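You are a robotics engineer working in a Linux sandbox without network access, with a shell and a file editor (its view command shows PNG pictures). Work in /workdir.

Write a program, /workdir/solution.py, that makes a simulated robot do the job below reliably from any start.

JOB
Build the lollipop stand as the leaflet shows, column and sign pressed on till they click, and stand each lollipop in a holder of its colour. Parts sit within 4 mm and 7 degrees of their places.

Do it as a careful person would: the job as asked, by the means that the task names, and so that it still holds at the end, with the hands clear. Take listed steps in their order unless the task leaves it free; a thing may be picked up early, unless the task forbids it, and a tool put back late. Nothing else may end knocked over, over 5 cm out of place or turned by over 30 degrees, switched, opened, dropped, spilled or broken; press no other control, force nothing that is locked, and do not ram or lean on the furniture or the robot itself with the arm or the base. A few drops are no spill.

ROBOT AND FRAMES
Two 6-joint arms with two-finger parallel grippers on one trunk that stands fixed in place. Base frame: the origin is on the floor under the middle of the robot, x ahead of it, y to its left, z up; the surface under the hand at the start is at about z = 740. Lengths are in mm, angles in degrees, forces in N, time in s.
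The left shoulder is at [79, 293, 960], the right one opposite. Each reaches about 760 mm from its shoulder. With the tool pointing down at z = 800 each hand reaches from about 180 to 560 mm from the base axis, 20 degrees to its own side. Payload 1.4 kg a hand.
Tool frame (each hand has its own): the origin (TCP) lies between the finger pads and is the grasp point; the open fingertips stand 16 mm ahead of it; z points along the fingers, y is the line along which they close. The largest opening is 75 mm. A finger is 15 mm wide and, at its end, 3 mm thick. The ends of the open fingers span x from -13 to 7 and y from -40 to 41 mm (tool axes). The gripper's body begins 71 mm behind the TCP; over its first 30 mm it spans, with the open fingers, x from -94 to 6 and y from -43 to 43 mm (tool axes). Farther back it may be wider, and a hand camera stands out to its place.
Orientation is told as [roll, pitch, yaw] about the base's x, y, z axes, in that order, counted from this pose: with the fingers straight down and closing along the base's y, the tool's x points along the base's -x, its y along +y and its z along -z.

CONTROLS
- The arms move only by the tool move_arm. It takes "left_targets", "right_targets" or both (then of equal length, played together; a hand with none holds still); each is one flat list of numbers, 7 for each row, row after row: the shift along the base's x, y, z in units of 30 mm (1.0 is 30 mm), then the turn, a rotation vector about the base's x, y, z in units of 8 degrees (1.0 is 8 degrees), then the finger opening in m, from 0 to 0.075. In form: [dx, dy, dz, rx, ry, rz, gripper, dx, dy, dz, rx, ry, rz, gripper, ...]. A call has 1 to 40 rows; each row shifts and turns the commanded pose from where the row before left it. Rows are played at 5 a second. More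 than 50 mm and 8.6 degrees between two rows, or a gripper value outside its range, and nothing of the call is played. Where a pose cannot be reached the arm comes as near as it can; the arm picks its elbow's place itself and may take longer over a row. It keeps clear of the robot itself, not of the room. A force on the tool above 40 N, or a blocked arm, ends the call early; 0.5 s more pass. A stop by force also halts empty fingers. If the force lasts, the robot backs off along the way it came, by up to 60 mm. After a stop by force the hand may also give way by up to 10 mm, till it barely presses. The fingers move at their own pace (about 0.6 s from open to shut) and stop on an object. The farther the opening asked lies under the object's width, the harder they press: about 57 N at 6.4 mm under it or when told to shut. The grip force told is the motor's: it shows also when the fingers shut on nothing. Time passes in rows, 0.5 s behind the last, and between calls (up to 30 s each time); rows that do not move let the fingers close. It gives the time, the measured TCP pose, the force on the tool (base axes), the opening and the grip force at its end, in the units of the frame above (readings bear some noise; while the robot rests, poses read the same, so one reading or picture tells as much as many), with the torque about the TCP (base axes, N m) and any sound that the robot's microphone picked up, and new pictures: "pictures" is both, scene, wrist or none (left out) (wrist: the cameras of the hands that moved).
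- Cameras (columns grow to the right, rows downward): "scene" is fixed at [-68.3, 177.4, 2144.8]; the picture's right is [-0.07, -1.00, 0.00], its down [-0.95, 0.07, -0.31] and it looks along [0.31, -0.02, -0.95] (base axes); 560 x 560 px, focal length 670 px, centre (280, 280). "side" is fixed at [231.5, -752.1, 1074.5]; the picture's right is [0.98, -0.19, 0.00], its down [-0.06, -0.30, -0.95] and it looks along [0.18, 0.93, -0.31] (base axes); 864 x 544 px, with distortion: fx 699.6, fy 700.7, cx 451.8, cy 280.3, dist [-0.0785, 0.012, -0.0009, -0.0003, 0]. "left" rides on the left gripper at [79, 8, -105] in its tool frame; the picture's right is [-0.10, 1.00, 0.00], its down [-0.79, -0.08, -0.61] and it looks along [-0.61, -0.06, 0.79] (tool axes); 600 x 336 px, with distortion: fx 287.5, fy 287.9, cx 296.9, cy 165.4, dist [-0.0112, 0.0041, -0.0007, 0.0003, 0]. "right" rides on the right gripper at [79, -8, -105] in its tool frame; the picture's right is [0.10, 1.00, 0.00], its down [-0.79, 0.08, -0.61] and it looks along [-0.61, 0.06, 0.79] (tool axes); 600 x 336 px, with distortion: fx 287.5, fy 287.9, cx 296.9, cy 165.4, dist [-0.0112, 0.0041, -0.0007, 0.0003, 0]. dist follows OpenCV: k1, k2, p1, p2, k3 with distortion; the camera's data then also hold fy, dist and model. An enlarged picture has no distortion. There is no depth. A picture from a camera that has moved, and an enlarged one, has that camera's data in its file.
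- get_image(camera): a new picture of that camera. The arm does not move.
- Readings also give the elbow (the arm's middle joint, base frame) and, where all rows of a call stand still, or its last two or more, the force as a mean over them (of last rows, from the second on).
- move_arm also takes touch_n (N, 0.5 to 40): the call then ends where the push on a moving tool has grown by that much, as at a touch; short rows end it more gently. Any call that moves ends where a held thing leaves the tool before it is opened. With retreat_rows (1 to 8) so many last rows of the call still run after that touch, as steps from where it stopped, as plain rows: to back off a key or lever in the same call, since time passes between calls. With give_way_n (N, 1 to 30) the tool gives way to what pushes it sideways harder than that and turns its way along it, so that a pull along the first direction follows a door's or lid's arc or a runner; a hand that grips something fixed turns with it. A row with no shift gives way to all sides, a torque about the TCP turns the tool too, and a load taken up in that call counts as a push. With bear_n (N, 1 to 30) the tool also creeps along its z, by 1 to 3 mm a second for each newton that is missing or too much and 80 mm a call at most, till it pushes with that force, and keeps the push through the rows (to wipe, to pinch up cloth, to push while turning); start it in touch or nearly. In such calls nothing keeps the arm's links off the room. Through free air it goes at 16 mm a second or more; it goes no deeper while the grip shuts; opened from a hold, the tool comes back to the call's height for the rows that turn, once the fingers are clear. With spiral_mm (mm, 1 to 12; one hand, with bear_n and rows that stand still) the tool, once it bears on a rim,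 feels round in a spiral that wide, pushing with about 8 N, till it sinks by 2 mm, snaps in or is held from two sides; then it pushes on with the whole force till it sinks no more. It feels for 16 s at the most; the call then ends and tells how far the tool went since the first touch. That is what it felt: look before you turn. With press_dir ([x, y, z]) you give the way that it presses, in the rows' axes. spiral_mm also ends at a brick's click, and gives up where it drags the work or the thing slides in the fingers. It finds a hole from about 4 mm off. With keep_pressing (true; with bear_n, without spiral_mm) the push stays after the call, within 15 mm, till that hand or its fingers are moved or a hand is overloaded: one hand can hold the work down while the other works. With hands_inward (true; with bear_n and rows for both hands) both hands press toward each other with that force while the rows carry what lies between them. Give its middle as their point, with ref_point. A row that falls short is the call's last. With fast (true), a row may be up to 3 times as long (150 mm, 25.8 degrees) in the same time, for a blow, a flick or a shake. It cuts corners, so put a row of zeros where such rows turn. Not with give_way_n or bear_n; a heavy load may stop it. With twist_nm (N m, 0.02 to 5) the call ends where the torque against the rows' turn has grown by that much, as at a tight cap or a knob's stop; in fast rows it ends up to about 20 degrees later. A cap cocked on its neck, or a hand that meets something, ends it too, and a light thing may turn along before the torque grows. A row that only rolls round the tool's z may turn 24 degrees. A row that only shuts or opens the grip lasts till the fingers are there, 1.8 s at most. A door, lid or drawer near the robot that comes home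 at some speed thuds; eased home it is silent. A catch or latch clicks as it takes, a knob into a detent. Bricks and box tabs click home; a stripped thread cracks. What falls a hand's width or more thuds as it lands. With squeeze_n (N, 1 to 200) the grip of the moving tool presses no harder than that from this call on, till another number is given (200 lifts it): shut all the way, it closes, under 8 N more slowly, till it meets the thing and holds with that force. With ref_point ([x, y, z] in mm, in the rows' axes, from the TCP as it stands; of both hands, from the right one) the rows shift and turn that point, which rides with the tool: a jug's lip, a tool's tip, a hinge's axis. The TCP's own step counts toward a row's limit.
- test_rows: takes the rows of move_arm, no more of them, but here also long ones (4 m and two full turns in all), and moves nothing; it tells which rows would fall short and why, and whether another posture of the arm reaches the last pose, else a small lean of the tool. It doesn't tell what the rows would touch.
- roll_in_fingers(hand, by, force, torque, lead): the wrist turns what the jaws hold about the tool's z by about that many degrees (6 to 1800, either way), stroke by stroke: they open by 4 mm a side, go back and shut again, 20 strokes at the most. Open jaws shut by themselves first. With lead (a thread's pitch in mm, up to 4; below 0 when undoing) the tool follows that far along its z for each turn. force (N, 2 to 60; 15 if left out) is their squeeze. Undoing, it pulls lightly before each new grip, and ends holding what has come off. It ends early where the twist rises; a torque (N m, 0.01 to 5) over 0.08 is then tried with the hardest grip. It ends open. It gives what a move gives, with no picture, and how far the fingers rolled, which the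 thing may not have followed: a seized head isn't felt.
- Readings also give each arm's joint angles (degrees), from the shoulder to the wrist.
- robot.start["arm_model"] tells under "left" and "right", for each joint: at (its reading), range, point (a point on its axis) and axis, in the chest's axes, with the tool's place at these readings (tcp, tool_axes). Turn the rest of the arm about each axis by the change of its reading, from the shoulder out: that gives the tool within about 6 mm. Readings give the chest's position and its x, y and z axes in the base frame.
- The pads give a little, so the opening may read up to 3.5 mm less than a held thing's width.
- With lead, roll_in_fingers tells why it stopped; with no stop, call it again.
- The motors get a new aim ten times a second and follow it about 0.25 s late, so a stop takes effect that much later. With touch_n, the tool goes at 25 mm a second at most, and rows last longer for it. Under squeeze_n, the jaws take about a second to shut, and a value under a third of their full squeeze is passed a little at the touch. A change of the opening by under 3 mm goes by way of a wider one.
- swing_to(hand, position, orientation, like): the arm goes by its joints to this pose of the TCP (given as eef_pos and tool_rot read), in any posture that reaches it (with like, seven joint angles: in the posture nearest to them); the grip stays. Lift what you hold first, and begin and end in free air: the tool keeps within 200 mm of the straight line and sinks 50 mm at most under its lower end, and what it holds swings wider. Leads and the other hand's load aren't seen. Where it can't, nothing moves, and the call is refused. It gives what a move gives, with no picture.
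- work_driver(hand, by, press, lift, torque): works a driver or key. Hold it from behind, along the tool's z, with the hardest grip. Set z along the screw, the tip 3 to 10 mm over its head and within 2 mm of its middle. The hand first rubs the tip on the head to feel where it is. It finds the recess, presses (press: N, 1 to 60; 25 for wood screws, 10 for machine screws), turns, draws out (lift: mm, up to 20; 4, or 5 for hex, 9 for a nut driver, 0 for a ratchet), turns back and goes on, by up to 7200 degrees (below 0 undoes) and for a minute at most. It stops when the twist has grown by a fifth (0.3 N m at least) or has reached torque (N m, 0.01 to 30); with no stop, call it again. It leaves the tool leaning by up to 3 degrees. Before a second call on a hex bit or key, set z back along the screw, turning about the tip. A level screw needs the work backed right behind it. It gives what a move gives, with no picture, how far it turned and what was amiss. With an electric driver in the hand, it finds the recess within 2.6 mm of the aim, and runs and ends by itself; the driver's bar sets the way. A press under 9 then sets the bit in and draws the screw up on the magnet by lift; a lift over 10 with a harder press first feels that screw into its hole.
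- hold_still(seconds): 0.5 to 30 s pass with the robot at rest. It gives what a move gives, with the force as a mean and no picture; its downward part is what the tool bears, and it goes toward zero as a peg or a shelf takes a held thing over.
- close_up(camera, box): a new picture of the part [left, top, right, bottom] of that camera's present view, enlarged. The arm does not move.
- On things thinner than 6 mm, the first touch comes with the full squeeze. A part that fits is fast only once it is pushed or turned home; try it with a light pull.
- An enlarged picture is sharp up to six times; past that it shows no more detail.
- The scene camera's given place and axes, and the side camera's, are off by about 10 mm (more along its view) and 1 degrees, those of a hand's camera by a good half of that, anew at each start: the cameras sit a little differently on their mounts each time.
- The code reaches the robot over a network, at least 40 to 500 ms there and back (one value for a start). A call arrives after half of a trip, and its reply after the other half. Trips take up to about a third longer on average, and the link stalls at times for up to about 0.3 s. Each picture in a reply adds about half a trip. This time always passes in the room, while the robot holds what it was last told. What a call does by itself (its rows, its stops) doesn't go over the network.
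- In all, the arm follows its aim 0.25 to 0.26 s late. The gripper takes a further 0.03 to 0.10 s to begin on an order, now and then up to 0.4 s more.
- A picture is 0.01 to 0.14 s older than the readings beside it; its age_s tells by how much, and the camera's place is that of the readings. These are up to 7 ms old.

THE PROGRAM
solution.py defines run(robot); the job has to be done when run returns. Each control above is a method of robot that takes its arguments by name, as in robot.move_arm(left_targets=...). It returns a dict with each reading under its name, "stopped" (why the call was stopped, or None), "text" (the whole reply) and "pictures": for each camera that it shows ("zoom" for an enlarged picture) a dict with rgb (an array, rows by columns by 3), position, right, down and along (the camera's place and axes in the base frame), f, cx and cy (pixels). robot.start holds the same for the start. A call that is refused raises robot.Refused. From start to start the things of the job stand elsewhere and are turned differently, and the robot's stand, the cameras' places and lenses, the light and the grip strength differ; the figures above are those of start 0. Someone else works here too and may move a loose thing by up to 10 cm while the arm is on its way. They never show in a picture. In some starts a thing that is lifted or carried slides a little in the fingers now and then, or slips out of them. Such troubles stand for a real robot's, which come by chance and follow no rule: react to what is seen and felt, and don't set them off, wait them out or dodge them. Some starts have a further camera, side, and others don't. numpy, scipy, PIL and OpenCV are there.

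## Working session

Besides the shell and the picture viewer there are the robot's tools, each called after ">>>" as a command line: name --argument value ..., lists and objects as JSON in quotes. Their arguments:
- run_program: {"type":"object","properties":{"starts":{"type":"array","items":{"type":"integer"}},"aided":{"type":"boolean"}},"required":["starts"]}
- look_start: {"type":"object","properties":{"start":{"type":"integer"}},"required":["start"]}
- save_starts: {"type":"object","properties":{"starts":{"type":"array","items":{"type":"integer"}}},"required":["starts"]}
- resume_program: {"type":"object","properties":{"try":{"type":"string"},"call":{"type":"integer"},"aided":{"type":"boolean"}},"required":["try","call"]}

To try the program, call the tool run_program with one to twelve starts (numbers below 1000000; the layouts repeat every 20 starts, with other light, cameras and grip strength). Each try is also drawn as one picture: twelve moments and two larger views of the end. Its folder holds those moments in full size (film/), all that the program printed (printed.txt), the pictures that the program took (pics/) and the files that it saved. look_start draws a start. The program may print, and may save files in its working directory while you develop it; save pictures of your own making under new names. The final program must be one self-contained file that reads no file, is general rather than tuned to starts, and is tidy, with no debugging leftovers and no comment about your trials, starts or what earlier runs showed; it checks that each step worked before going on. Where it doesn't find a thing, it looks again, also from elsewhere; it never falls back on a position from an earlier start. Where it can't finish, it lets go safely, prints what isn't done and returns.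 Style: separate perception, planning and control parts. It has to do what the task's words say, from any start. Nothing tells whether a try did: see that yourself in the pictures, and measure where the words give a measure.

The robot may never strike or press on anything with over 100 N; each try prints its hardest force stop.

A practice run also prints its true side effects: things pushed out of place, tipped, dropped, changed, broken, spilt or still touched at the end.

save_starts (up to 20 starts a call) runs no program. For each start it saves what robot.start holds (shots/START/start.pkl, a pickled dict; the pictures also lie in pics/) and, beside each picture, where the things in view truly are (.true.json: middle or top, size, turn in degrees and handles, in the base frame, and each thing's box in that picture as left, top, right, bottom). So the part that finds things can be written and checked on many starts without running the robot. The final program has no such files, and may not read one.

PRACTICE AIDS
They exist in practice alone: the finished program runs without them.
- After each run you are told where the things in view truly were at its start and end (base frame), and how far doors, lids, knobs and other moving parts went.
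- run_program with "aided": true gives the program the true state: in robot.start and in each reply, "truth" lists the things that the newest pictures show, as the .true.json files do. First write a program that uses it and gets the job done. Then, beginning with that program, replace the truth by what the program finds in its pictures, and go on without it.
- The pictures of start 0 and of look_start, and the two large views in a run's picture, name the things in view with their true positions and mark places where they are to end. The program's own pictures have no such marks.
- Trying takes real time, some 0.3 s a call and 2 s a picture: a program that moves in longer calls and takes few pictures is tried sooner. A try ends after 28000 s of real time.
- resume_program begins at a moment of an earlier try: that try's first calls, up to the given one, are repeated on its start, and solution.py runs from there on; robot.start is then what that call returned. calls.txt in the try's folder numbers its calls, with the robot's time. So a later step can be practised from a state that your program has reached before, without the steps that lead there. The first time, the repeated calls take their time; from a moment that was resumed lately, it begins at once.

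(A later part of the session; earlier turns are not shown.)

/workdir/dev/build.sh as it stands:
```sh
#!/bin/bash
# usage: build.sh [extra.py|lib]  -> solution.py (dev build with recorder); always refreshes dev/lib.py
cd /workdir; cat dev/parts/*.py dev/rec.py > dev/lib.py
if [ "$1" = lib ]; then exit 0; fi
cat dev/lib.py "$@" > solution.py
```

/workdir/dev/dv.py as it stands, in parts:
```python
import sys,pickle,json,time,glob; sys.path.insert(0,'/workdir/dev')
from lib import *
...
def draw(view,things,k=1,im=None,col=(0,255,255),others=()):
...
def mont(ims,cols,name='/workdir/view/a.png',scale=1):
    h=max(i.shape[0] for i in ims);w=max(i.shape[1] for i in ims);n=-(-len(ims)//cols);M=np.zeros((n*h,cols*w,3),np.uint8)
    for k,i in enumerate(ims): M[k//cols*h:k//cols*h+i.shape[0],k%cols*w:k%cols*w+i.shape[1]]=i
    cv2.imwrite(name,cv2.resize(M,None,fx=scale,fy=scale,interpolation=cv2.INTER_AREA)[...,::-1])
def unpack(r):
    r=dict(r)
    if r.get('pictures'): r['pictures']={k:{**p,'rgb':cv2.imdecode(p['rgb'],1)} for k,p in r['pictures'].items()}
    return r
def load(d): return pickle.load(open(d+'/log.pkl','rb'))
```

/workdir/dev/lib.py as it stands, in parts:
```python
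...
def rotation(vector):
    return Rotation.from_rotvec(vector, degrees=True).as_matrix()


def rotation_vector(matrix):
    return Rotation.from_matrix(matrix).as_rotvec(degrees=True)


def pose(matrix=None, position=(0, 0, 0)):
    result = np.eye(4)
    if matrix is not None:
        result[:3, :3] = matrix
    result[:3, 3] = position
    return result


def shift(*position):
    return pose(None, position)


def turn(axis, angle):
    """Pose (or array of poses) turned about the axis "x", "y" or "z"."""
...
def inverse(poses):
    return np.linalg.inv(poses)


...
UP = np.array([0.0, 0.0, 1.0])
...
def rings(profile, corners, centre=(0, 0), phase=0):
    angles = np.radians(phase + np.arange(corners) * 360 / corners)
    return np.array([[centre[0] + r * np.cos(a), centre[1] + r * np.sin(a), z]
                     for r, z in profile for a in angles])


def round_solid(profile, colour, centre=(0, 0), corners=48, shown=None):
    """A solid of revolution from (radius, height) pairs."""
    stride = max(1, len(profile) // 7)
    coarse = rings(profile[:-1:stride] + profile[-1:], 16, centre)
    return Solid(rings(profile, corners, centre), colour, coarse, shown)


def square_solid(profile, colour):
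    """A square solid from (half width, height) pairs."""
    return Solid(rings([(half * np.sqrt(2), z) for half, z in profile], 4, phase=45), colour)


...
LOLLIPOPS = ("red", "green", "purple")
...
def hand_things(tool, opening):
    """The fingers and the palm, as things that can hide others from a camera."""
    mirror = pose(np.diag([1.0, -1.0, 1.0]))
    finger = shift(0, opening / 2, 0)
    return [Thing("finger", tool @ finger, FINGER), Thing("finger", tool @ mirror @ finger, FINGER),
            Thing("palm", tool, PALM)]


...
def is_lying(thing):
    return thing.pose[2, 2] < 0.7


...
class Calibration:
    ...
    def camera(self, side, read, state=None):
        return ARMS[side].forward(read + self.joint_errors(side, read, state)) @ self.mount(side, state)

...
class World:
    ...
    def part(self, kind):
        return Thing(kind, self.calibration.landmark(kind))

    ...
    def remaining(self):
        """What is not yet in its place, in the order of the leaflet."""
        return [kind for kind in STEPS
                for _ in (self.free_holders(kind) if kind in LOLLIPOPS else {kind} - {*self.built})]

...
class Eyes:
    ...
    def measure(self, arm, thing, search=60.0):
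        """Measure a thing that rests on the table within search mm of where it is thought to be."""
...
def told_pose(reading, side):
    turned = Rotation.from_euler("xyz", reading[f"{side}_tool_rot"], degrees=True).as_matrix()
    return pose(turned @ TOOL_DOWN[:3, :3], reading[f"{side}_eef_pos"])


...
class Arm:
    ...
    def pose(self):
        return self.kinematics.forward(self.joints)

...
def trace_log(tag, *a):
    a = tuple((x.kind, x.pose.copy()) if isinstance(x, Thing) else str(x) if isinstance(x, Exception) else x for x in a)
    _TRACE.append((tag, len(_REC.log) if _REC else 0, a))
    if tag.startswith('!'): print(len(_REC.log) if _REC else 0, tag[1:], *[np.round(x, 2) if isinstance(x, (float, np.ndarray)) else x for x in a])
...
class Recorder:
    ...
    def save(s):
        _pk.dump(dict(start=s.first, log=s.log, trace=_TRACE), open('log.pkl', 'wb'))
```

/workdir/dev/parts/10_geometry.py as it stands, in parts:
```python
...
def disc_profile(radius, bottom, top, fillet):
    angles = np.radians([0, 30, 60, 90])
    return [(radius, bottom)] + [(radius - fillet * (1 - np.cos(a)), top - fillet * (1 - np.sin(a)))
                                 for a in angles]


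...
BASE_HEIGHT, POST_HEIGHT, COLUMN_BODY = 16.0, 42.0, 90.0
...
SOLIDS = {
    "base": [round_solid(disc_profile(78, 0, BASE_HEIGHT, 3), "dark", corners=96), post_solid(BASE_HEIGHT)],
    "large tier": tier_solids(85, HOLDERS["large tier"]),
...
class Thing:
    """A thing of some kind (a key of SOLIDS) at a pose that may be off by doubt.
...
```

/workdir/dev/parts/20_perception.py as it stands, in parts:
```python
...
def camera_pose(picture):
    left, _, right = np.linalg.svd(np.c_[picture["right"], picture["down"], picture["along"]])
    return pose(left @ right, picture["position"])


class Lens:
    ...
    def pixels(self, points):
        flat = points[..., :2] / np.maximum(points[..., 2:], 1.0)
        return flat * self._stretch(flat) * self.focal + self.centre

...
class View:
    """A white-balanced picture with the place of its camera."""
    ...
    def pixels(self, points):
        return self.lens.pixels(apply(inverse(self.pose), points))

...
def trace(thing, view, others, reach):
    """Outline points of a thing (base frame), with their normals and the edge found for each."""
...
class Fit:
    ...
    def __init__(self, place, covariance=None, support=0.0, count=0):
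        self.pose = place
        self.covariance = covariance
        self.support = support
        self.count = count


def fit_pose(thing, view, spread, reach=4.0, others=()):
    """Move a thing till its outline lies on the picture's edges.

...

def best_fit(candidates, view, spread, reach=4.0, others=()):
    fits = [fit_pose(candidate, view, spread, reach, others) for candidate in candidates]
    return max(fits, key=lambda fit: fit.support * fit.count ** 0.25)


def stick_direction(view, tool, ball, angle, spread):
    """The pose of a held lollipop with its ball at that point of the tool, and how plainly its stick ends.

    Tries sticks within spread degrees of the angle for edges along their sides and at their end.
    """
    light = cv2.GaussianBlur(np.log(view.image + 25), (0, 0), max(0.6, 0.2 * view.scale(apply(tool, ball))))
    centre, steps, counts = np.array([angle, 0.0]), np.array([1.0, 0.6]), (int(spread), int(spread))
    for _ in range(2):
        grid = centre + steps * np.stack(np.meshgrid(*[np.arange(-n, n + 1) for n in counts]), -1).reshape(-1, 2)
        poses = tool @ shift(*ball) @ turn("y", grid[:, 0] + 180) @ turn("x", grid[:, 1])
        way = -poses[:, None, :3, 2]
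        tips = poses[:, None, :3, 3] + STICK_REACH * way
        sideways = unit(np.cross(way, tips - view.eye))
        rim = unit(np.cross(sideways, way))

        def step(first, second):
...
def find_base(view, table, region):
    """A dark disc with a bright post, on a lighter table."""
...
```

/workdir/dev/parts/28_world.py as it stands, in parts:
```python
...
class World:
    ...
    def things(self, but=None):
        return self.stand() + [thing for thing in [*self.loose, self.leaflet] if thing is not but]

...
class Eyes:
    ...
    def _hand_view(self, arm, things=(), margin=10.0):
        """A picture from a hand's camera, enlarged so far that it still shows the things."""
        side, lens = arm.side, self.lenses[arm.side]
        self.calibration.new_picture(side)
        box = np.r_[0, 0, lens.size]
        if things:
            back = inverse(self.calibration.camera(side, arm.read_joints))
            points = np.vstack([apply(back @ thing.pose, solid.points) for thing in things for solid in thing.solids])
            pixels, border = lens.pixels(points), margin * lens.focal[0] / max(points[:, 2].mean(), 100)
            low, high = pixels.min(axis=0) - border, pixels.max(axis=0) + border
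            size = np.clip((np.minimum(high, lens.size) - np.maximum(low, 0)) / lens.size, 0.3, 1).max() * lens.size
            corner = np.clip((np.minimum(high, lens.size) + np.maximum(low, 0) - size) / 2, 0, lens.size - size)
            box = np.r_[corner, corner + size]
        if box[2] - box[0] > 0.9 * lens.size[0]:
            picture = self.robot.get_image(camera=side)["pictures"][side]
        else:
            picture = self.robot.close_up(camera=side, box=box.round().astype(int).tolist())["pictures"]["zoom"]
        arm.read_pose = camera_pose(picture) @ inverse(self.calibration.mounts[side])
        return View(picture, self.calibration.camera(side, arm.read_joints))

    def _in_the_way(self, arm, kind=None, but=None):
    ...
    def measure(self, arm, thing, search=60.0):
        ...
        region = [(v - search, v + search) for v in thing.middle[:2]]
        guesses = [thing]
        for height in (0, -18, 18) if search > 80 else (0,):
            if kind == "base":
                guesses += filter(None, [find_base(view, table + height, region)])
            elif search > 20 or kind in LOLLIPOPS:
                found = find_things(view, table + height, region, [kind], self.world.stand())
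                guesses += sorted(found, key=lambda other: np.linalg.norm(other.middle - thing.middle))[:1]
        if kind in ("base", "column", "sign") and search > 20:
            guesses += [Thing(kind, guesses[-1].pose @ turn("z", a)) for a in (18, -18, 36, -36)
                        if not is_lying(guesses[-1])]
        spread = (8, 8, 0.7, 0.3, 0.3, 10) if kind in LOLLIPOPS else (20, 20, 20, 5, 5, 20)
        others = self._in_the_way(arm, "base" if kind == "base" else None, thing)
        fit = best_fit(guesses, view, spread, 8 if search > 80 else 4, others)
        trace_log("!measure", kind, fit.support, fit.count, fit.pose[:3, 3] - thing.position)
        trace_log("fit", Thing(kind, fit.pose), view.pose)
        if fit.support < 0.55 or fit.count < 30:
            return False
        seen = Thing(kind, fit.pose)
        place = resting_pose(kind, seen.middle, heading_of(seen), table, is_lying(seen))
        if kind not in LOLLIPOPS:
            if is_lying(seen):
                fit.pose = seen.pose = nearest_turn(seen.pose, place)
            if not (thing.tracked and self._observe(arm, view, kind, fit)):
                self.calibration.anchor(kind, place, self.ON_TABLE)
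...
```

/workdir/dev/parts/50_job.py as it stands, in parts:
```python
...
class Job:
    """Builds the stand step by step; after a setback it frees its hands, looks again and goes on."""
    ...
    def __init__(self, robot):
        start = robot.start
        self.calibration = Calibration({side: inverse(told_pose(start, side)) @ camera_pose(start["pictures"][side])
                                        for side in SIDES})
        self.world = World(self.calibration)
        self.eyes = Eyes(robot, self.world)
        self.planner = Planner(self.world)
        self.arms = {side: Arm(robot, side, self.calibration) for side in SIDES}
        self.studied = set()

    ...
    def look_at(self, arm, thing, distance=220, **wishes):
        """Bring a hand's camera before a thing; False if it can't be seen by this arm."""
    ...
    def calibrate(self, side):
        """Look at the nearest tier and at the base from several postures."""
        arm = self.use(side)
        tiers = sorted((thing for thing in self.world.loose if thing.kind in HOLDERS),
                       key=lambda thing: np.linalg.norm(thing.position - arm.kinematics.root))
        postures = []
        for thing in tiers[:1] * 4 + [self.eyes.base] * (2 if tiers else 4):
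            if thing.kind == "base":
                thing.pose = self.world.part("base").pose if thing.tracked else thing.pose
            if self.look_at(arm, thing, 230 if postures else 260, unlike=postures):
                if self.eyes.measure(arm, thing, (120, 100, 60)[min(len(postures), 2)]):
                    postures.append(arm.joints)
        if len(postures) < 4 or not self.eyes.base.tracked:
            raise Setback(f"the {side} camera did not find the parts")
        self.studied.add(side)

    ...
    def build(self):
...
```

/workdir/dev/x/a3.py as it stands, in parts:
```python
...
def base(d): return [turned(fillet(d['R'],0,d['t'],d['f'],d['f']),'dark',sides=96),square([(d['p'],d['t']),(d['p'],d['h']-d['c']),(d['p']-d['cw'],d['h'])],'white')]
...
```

View /workdir/view/a.png

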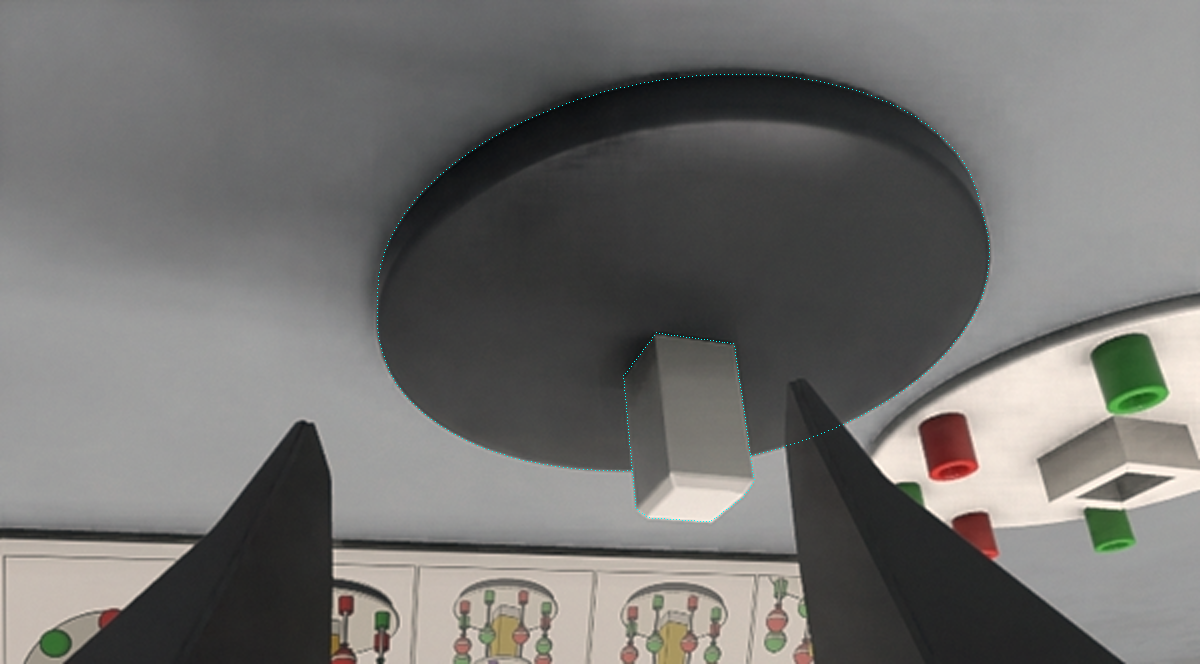

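```bash
cd /workdir && python - <<'E'
f='dev/parts/10_geometry.py';s=open(f).read()
s=s.replace('disc_profile(78, 0, BASE_HEIGHT, 3)','disc_profile(78, 0, BASE_HEIGHT, 7)');open(f,'w').write(s)
f='dev/parts/50_job.py';s=open(f).read()
s=s.replace('''        postures = []
        for thing in tiers[:1] * 4 + [self.eyes.base] * (2 if tiers else 4):
            if thing.kind == "base":
                thing.pose = self.world.part("base").pose if thing.tracked else thing.pose
            if self.look_at(arm, thing, 230 if postures else 260, unlike=postures):
                if self.eyes.measure(arm, thing, (120, 100, 60)[min(len(postures), 2)]):
                    postures.append(arm.joints)
        if len(postures) < 4 or not self.eyes.base.tracked:
''','''        postures, seen = [], 0
        for thing in tiers[:1] * 4 + [self.eyes.base] * (2 if tiers else 4):
            if thing.kind == "base":
                thing.pose = self.world.part("base").pose if thing.tracked else thing.pose
            if self.look_at(arm, thing, 230 if postures else 260, unlike=postures):
                postures.append(arm.joints)
                seen += self.eyes.measure(arm, thing, (120, 100, 60)[min(seen, 2)])
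        if seen < 4 or not self.eyes.base.tracked:
''');open(f,'w').write(s)
E
cat > dev/ov.py <<'E'
# usage: ov.py rundir cols n1 n2 ... : overlay the fits made after call n (as printed) ; n:k zooms
import sys; sys.path.insert(0,'/workdir/dev')
from dv import *
D=load('runs/'+sys.argv[1]);ims=[]
for a in sys.argv[3:]:
    n=int(a);m=n-1
    while not D['log'][m][2].get('pictures'): m-=1
    p=next(iter(unpack(D['log'][m][2])['pictures'].values()));im=None
    for tag,k,x in D['trace']:
        if tag=='fit' and k==n:
            v=View(p,x[1]);v.image=255*(np.clip(v.image,0,255)/255)**.7;im=draw(v,[Thing(*x[0])],1,im)
    im=p['rgb'].copy() if im is None else im
    cv2.putText(im,a,(4,16),0,.5,(255,255,0));ims.append(im)
mont(ims,int(sys.argv[2]))
E
cat > dev/main.py <<'E'
def run(robot):
    R=Recorder(robot);t0=_tm.time();job=Job(R)
    job.PATIENCE=3
    try: job.build()
    except Exception: _tb.print_exc(file=__import__('sys').stdout);trace_log('!SETBACK','CRASH')
    R.save()
    sb=[(n,a[0][:60]) for t,n,a in _TRACE if t=='!SETBACK']
    print('.'*2600);print('remaining',len(job.world.remaining()),'setbacks',sb,'real',int(_tm.time()-t0))
E
dev/build.sh dev/main.py
```

```text
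(no output)
```

>>> run_program --starts '[0]' --aided true

```text
start 0: the program ran to its end; ended at 313 s after 214 calls; force stops 0; side effects: w pop big is still touched; picture: runs/010_start0/film.png
truly, at the start (base frame, mm): large stand tier middle [467.0, 355.0, 752.0], turned -90.0 degrees; small stand tier middle [464.0, -91.0, 752.0], turned 174.0 degrees; cherry lollipop middle [341.0, -138.0, 748.0], turned -92.0 degrees; apple lollipop middle [266.0, 191.0, 748.0], turned -76.0 degrees; cherry lollipop middle [316.0, 525.0, 748.0], turned -82.0 degrees; apple lollipop middle [268.0, 605.0, 748.0], turned -78.0 degrees; cherry lollipop middle [272.0, 70.0, 748.0], turned -118.0 degrees; apple lollipop middle [274.0, 471.0, 748.0], turned -91.0 degrees; cherry lollipop middle [312.0, -197.0, 748.0], turned -91.0 degrees; apple lollipop middle [350.0, -271.0, 748.0], turned -74.0 degrees; grape lollipop middle [304.0, -73.0, 748.0], turned -87.0 degrees; grape lollipop middle [291.0, 338.0, 748.0], turned -56.0 degrees; grape lollipop middle [335.0, -20.0, 748.0], turned -87.0 degrees; grape lollipop middle [263.0, 417.0, 748.0], turned -81.0 degrees; stand column middle [429.0, 482.0, 806.0], turned 46.0 degrees; stand sign middle [588.0, -174.0, 802.0], turned 106.0 degrees
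truly, at the end (base frame, mm): large stand tier middle [446.0, 174.0, 810.0], turned -96.0 degrees; small stand tier middle [464.0, -91.0, 752.0], turned 174.0 degrees; cherry lollipop middle [341.0, -138.0, 748.0], turned -92.0 degrees; apple lollipop middle [266.0, 191.0, 748.0], turned -76.0 degrees; cherry lollipop middle [316.0, 525.0, 748.0], turned -82.0 degrees; apple lollipop middle [268.0, 605.0, 748.0], turned -78.0 degrees; cherry lollipop middle [272.0, 70.0, 748.0], turned -118.0 degrees; apple lollipop middle [274.0, 471.0, 748.0], turned -91.0 degrees; cherry lollipop middle [312.0, -197.0, 748.0], turned -91.0 degrees; apple lollipop middle [350.0, -271.0, 748.0], turned -74.0 degrees; grape lollipop middle [304.0, -73.0, 748.0], turned -87.0 degrees; grape lollipop middle [291.0, 338.0, 748.0], turned -56.0 degrees; grape lollipop middle [335.0, -20.0, 748.0], turned -87.0 degrees; grape lollipop middle [263.0, 417.0, 748.0], turned -81.0 degrees; stand column middle [429.0, 482.0, 806.0], turned 46.0 degrees; stand sign middle [588.0, -174.0, 802.0], turned 106.0 degrees
........................................................................................................................................................................................................................................................................................................................................................................................................................................................................................................................................................................................................................................................................................................................................................................................................................................................................................................................................................................................................................................................................................................................................................................................................................................................................................................................................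...................................................................................................................................................................................................................................................................................................................................................................................................................................................................................................................................................................................................................................................................................................................................................................................................................................................................................................................................................................................................................................................................
remaining 16 setbacks [(84, 'the large tier does not go onto its post'), (146, 'the large tier does not go onto its post'), (214, 'the large tier does not go onto its post')] real 342
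```

```bash
cd /workdir && cut -c1-170 runs/010_start0/printed.txt | sed -n '1,95p'
```

```text
9 measure large tier 0.95 285 [ 3.58 24.14 -0.32]
9 observe left large tier 0.36 [ 0.23  0.04 -0.38  0.18 -1.09  0.  ]
11 measure large tier 0.94 313 [-0.86  4.4   0.66]
11 observe left large tier 1.21 [-0.86  4.38  0.67 -0.37 -0.43  0.22]
13 measure large tier 0.98 374 [-0.98  0.26 -0.18]
13 observe left large tier 0.43 [-0.98  0.27 -0.18  0.01  0.24  0.14]
15 measure large tier 0.96 348 [-1.64 -2.44  0.34]
15 observe left large tier 4.02 [-1.6  -2.45  0.33 -0.08  0.29 -0.32]
17 measure base 0.59 149 [ 3.38 19.51  0.51]
17 observe left base 2.71 [ 0.17  0.01  1.11  0.07 -0.75  0.  ]
19 measure base 0.56 145 [-0.07  6.15  1.1 ]
19 observe left base 159.06 [ -3.05   5.36   1.12   0.86   0.47 -32.22]
19 observe left base 7.61 [-0.13  0.16  1.13  0.76  0.61 -0.  ]
22 measure small tier 0.96 196 [-2.25 -2.35 -4.25]
22 observe right small tier 0.23 [-0.16  0.22 -5.46  1.22  0.92 -0.01]
24 measure small tier 0.94 233 [-0.91  4.49  0.69]
24 observe right small tier 0.94 [ 4.33  1.6   0.69 -0.56  0.13  0.16]
26 measure small tier 0.98 270 [ 0.15 -0.32  0.93]
26 observe right small tier 1.65 [-0.3  -0.2   0.93 -0.2   0.3  -0.33]
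28 measure small tier 0.97 229 [ 3.25  1.23 -0.78]
28 observe right small tier 3.2 [ 1.59 -3.13 -0.78  0.73 -1.3   0.1 ]
30 measure base 0.99 263 [16.48  1.41  2.1 ]
30 observe right base 126.0 [16.62  1.71  2.32 -0.81  0.92 27.44]
30 observe right base 14.0 [-0.22 -0.07  2.2  -0.49  1.11  0.  ]
32 measure base 0.65 163 [ 2.88  1.42 -2.25]
32 observe right base 25.48 [  2.55   1.98  -2.25   0.23  -0.86 -10.71]
32 ==== next large tier [463.98 355.11 739.39] None {'left': 0.0, 'right': 0.0}
36 measure large tier 0.97 367 [-0.12 -1.9   0.04]
36 observe left large tier 1.66 [ 0.42 -1.33 -0.27 -0.15 -0.1  -0.21]
38 measure large tier 0.98 458 [-1.2   0.43  0.46]
38 observe left large tier 2.55 [-1.19  0.44  0.46 -0.06 -0.07  0.14]
40 settle [1.26]
41 closed 33.4 [ 3.63  0.21 26.45  1.  ]
43 held 0.98 486 [-0.69 -0.29 -0.14 -0.    0.05 -0.18]
45 held 0.97 493 [ 0.01 -0.05 -0.03  0.01  0.02  0.  ]
47 held 0.98 497 [-0.    0.    0.02  0.01 -0.02  0.01]
49 settle [3.43 2.8  0.57]
50 engage [-0.1  -0.23  9.24]
52 held 0.98 497 [-0.   -0.   -0.01 -0.    0.02  0.01]
57 settle [2.5  1.76 1.75 1.19 1.5  0.7 ]
58 engage [-0.73 -0.04  9.03]
60 held 0.99 499 [-0.   -0.    0.    0.01  0.    0.02]
62 settle [4.17 2.13 0.74]
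63 engage [ 1.3  -0.76  9.12]
65 held 0.98 495 [-0.01 -0.    0.    0.    0.01  0.01]
68 settle [1.14 1.39 1.36 0.41]
69 engage [-2.07  0.2   9.34]
71 held 0.98 498 [-0.    0.    0.01 -0.   -0.01  0.01]
78 settle [5.53 3.04 2.14 1.31 1.05 1.08 0.92 0.78]
79 engage [-1.05  1.13  8.93]
81 held 0.99 501 [-0.   -0.   -0.01 -0.    0.03  0.02]
83 settle [3.76 2.62 0.72]
84 engage [-0.49 -1.99  9.12]
84 SETBACK the large tier does not go onto its post
85 held 0.99 500 [-0.    0.    0.01 -0.   -0.01  0.01]
95 ==== next large tier [498.   356.   740.46] None {'left': 0.0, 'right': 0.0}
98 measure large tier 0.97 378 [2.87 1.6  0.04]
98 observe left large tier 0.53 [ 0.02 -0.04  0.04 -0.21 -0.1  -0.  ]
100 measure large tier 0.98 468 [-1.01  1.81  0.14]
100 observe left large tier 2.67 [-1.01  1.81  0.15 -0.06  0.01  0.34]
103 settle [1.99 1.22]
104 closed 33.6 [ 3.06 -0.22 24.39  1.  ]
106 held 0.99 503 [-0.53 -0.32  0.3  -0.02  0.04 -0.04]
108 held 0.97 497 [-0.   -0.02 -0.01  0.    0.01 -0.  ]
110 held 0.99 504 [ 0.    0.02  0.01  0.02 -0.01  0.02]
114 settle [3.95 4.02 3.8  1.01 0.63]
115 engage [-0.29 -0.63  9.4 ]
117 held 0.98 502 [-0.    0.   -0.   -0.    0.01  0.01]
120 settle [4.13 3.04 1.01 0.8 ]
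121 engage [-1.45 -1.57  9.1 ]
123 held 0.98 502 [ 0.01 -0.    0.    0.   -0.    0.02]
128 settle [5.44 2.32 1.05 1.18 1.05 0.81]
129 engage [ 0.05 -1.3   8.9 ]
131 held 0.98 499 [ 0.   -0.    0.    0.   -0.    0.02]
132 settle [1.79 0.59]
133 engage [-2.61  0.31  8.9 ]
135 held 0.98 502 [-0.    0.   -0.   -0.01  0.01  0.01]
139 settle [5.84 3.28 1.32 1.24 0.74]
140 engage [0.48 1.33 9.29]
142 held 0.99 504 [ 0.01 -0.    0.01  0.   -0.01  0.02]
145 settle [3.51 2.58 1.19 0.83]
146 engage [ 0.53 -1.55  9.1 ]
146 SETBACK the large tier does not go onto its post
147 held 0.98 499 [-0.    0.   -0.   -0.    0.01  0.01]
157 ==== next large tier [500.   354.   740.71] None {'left': 0.0, 'right': 0.0}
160 measure large tier 0.97 361 [ 0.14  3.76 -0.11]
160 observe left large tier 0.07 [ 0.01  0.01 -0.11  0.05 -0.04  0.  ]
162 measure large tier 0.99 476 [-0.61  1.54  0.1 ]
162 observe left large tier 2.28 [-0.61  1.54  0.1  -0.18  0.02  0.22]
165 settle [1.78 1.25]
166 closed 33.6 [ 3.08 -0.2  24.55  1.  ]
168 held 0.98 501 [-0.3  -0.32  0.38 -0.07 -0.03  0.01]
170 held 0.98 497 [-0.01  0.01 -0.02 -0.01  0.02 -0.  ]
172 held 0.99 502 [ 0.   -0.    0.    0.01 -0.    0.01]
175 settle [4.62 3.24 2.24 0.18]
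```

```bash
cd /workdir && python dev/ov.py 010_start0 2 17 19 30 32 47 52
```

```text
(no output)
```

View /workdir/view/a.png

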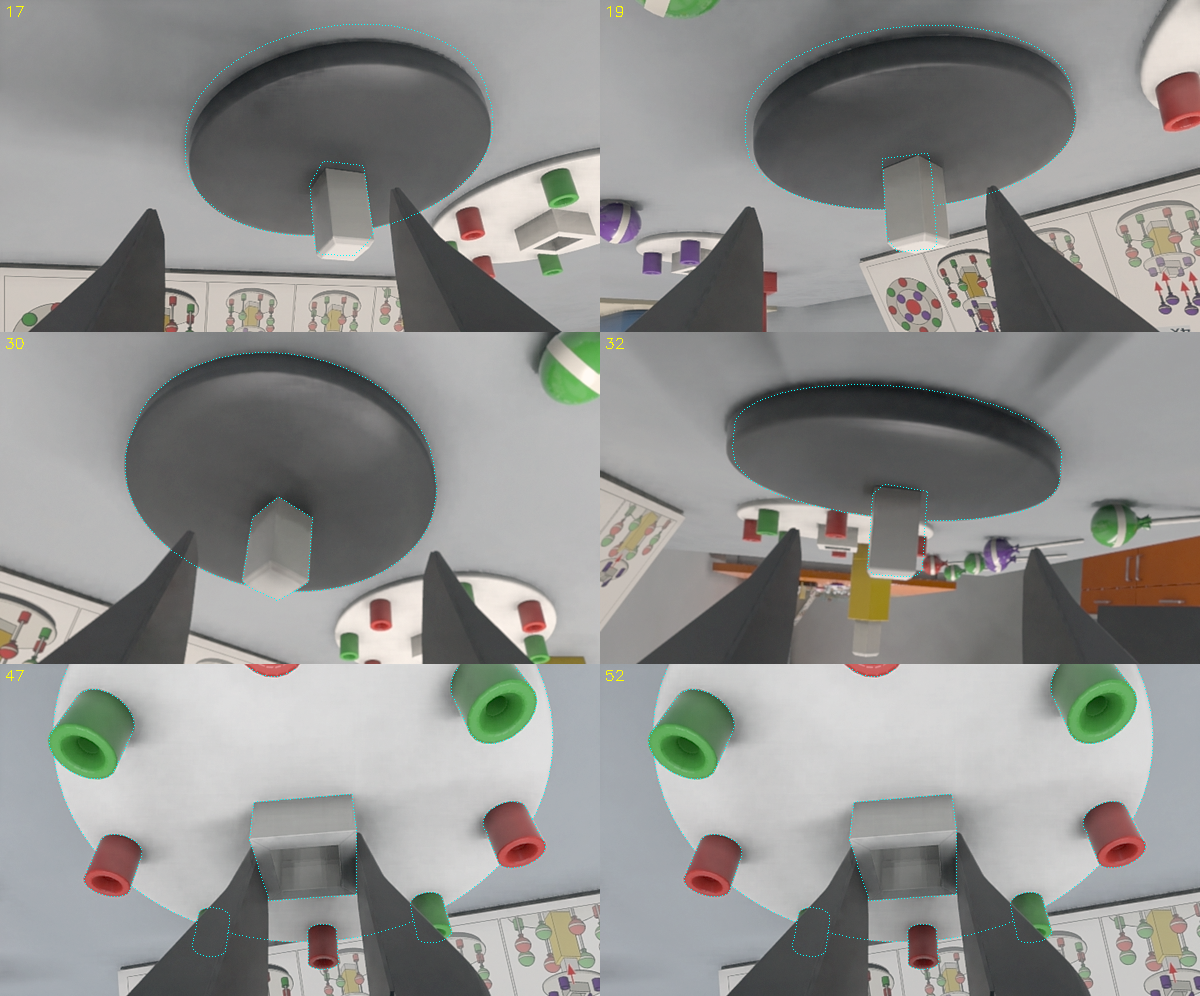

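```bash
cd /workdir && python - <<'E'
f='dev/parts/20_perception.py';s=open(f).read()
s=s.replace('''def best_fit(candidates, view, spread, reach=4.0, others=()):
    fits = [fit_pose(candidate, view, spread, reach, others) for candidate in candidates]
    return max(fits, key=lambda fit: fit.support * fit.count ** 0.25)
''','''def best_fit(candidates, view, spread, reach=4.0, others=()):
    fits = [fit_pose(candidate, view, spread, reach, others) for candidate in candidates]
    return max(fits, key=lambda fit: fit.merit)


def search_fit(candidates, view, spread, reach=4.0, others=()):
    """The best fit of a thing on the table; while it is poor, fits are begun anew from all around it."""
    kind, best = candidates[0].kind, best_fit(candidates, view, spread, reach, others)
    for _ in range(3):
        if best.support > 0.88:
            break
        place = best.pose
        around = [shift(*offset) @ place for offset in rings([(2.5 * reach, 0)], 6)]
        turned = [pose(rotation(angle * UP) @ place[:3, :3], place[:3, 3]) for angle in (12, -12, 28, -28, 45)]
        other = best_fit([Thing(kind, each) for each in around + turned], view, spread, reach, others)
        if other.merit < 1.03 * best.merit:
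            break
        best = other
    return best
''')
s=s.replace('''        self.count = count


def fit_pose''','''        self.count = count
        self.merit = support * count ** 0.25


def fit_pose''')
open(f,'w').write(s)
f='dev/parts/28_world.py';s=open(f).read()
s=s.replace('''        if kind in ("base", "column", "sign") and search > 20:
            guesses += [Thing(kind, guesses[-1].pose @ turn("z", a)) for a in (18, -18, 36, -36)
                        if not is_lying(guesses[-1])]
''','')
s=s.replace('''fit = best_fit(guesses, view, spread, 8 if search > 80 else 4, others)''','''trace_log("guess", thing, search)
        fit = search_fit(guesses, view, spread, 8 if search > 80 or kind == "base" else 4, others)''')
s=s.replace("if fit.support < 0.55 or fit.count < 30:","if fit.support < (0.6 if kind in LOLLIPOPS else 0.75) or fit.count < 30:")
s=s.replace('''        return View(picture, self.calibration.camera(side, arm.read_joints))
''','''        trace_log("ctx", side, self.calibration.camera(side, arm.read_joints), arm.pose, arm.gap, arm.load, [(t.kind, t.pose) for t in self.world.things() if t.kind != "leaflet"], self.world.table)
        return View(picture, self.calibration.camera(side, arm.read_joints))
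''')
open(f,'w').write(s)
E
dev/build.sh lib; cat > /tmp/b.py <<'E'
import sys; sys.path.insert(0,'/workdir/dev')
from dv import *
D=load('runs/010_start0');ims=[];V=[]
for n in (17,19,30,32):
    p=next(iter(unpack(D['log'][n-1][2])['pictures'].values()))
    x=[x for tag,k,x in D['trace'] if tag=='fit' and k==n][0];v=View(p,x[1]);t0=time.time()
    b=find_base(v,740,((370,490),(110,230)));print(b and b.position)
    H=hand_things(v.pose@inverse(inverse(told_pose(D['start'],'left' if n<20 else 'right'))@camera_pose(D['start']['pictures']['left' if n<20 else 'right'])),75)
    f=search_fit([b or Thing(*x[0])],v,(20,20,20,5,5,20),8,H);print(n,f.support,f.count,f.pose[:3,3],rotation_vector(f.pose[:3,:3]),time.time()-t0)
    ims.append(draw(v,[Thing('base',f.pose)]));V.append((v,f.pose,H))
mont(ims,2)
def mk(x):
    R,H,a,b,c,top=x
    an=np.radians([0,30,60,90])
    return [round_solid([(R-c,0),(R,max(c,.01))]+[(R-a*(1-np.cos(t)),H-b*(1-np.sin(t))) for t in an],'dark',corners=96),square_solid([(11,16),(11,top-3.3),(8.8,top)],'white')]
def ev(x):
    so=mk(x);E_=[];out=[]
    for v,P,H in V:
        f=fit_pose(Thing('base',P,so),v,(20,20,20,5,5,20),2,H);Pp,N,E=trace(Thing('base',f.pose,so),v,H,2.5);e=((v.pixels(Pp)-E)*N).sum(1);E_.append(np.mean(np.minimum(np.nan_to_num(np.abs(e),nan=1.2),1.2)));out.append(np.r_[f.pose[:3,3],rotation_vector(f.pose[:3,:3])])
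    return np.mean(E_),np.array(out)
x=np.array([78,16,7,7,0.01,58.]);best=ev(x)[0];print(best)
for st in (1,1,.5):
  for k in (0,2,3,4,5):
    for d in (st,-st):
        while 1:
            y=x.copy();y[k]+=d*(2 if k==2 else 1)
            if y[k]<=0: break
            e=ev(y)[0]
            if e<best-.001: best,x=e,y
            else: break
  print(x,best)
print(ev(x)[1])
E
python /tmp/b.py
```

```text
[418. 166. 740.]
17 0.9214876033057852 223 [429.81 167.85 740.53] [-1.22  1.35 -1.71] 2.085869312286377
[422. 170. 740.]
19 0.984251968503937 250 [429.12 169.9  740.15] [0.63 1.56 0.55] 2.2262113094329834
[444. 172. 740.]
30 0.981203007518797 261 [440.73 171.4  742.86] [-0.5   1.11 -1.  ] 0.2128925323486328
[446. 156. 740.]
32 0.7607843137254902 194 [447.67 170.9  739.01] [ 0.16 -0.2  18.34] 4.154021263122559
0.40780173970782296
[78.   16.   13.    6.    1.01 58.  ] 0.3346096675315936
[78.   16.   15.    6.    1.01 58.  ] 0.3230039699601498
[78.   16.   15.    6.    0.51 58.  ] 0.31018990272262237
[[429.88 167.88 740.96  -0.82   0.64  -1.12]
 [429.02 170.   740.71   0.21   1.     0.68]
 [440.75 171.41 743.21  -0.1    0.53  -1.01]
 [447.86 170.03 739.76   0.6   -0.24  18.63]]
```

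```bash
cd /workdir && cat >> /tmp/b.py <<'E'
ims=[]
for v,P,H in V[3:]+V[1:2]:
    v2=v;f=fit_pose(Thing('base',P,mk(x)),v,(20,20,20,5,5,20),2,H)
    v.image=255*(np.clip(v.image,0,255)/160).clip(0,1)**.8
    ims.append(draw(v,[Thing('base',f.pose,mk(x))],3)[60:800,330:1530])
mont(ims,1)
E
sed -i 's/^for st in (1,1,.5):/x=np.array([78,16,15,6,.5,58])\nfor st in ():/' /tmp/b.py; python /tmp/b.py >/dev/null
```

```text
(no output)
```

View /workdir/view/a.png

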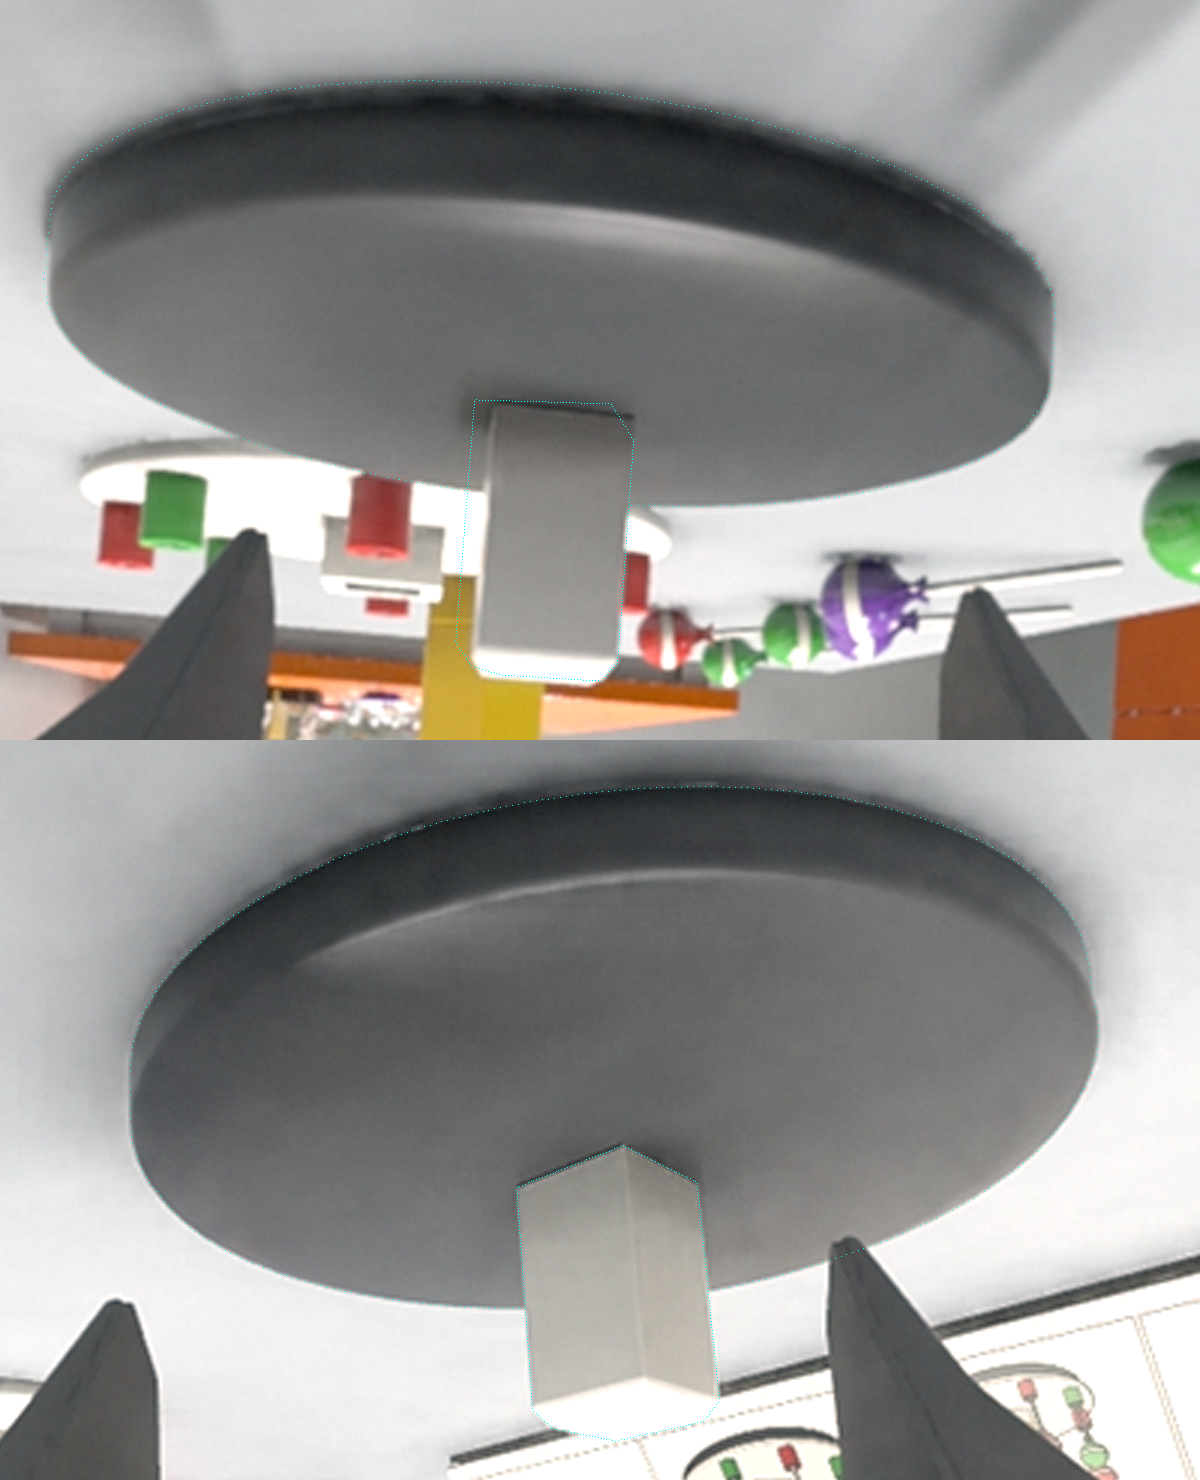

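```bash
cd /workdir && cat > /tmp/b2.py <<'E'
exec(open('/tmp/b.py').read().split('def mk')[0])
V=V[:3]
def mk(x):
    R,H,a,b,top=x
    return [round_solid([(R,0),(R,H),(R-a*.3,H+b*.7),(R-a,H+b),(20,16)],'dark',corners=96,shown=lambda p,e:p[:,2]>1),square_solid([(11,16),(11,top-3.3),(8.8,top)],'white')]
def ev(x):
    so=mk(x);E_=[];out=[]
    for v,P,H in V:
        f=fit_pose(Thing('base',P,so),v,(20,20,20,5,5,20),2,H);Pp,N,E=trace(Thing('base',f.pose,so),v,H,2.5);e=((v.pixels(Pp)-E)*N).sum(1);E_.append(np.mean(np.minimum(np.nan_to_num(np.abs(e),nan=1.2),1.2)));out.append(np.r_[f.pose[:3,3],rotation_vector(f.pose[:3,:3]),np.sqrt(np.diag(f.covariance))])
    return np.mean(E_),np.array(out)
for R in (77,78,79):
  for H in (9,10,11,12,13):
    e,o=ev([R,H,3,2,58]);print(R,H,round(e,3),o[:,2:5].ravel())
print(ev([78,11,3,2,58])[1])
E
python /tmp/b2.py | tail -19
```

```text
32 0.7607843137254902 194 [447.67 170.9  739.01] [ 0.16 -0.2  18.34] 4.030431270599365
77 9 0.609 [742.37  -1.4    0.94 741.52   1.57   3.24 745.9    0.83  -0.66]
77 10 0.264 [742.78  -0.35  -0.03 742.2   -0.37   0.16 745.23   0.38  -0.12]
77 11 0.273 [741.98  -0.56   0.32 741.4   -0.13   0.53 744.48   0.11   0.27]
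77 12 0.38 [741.2   -0.96   1.01 740.58   0.36   1.21 743.74  -0.23   0.76]
77 13 0.504 [740.28  -1.4    1.7  740.19   0.82   1.81 742.83  -0.59   1.26]
78 9 0.405 [741.76  -0.06  -0.55 740.87   0.87   1.41 743.99   0.62  -0.51]
78 10 0.179 [741.15  -0.42   0.02 740.98  -0.34   0.14 743.33   0.29  -0.01]
78 11 0.279 [740.52  -0.78   0.63 740.44   0.05   0.71 742.66  -0.05   0.47]
78 12 0.47 [739.9   -1.19   1.23 740.12   0.48   1.38 741.89  -0.38   0.95]
78 13 0.58 [739.48  -1.66   1.84 740.25   1.16   1.81 741.24  -0.76   1.44]
79 9 0.271 [740.3   -0.21  -0.39 740.47  -0.64  -0.33 742.16   0.46  -0.32]
79 10 0.243 [739.67  -0.58   0.19 739.95  -0.23   0.25 741.48   0.14   0.17]
79 11 0.403 [739.    -0.91   0.69 739.36   0.13   0.74 740.74  -0.16   0.55]
79 12 0.56 [738.44  -1.32   1.23 739.27   0.62   1.33 740.01  -0.46   0.88]
79 13 0.652 [738.31  -1.66   1.92 739.54   1.43   1.82 739.89  -1.09   1.39]
[[430.6  168.2  740.52  -0.78   0.63  -1.55   0.53   0.32   0.29   0.21   0.26   1.88]
 [429.68 169.53 740.44   0.05   0.71   0.94   0.5    0.34   0.22   0.2    0.24   2.46]
 [441.05 171.64 742.66  -0.05   0.47  -1.1    0.33   0.23   0.27   0.2    0.24   1.89]]
```

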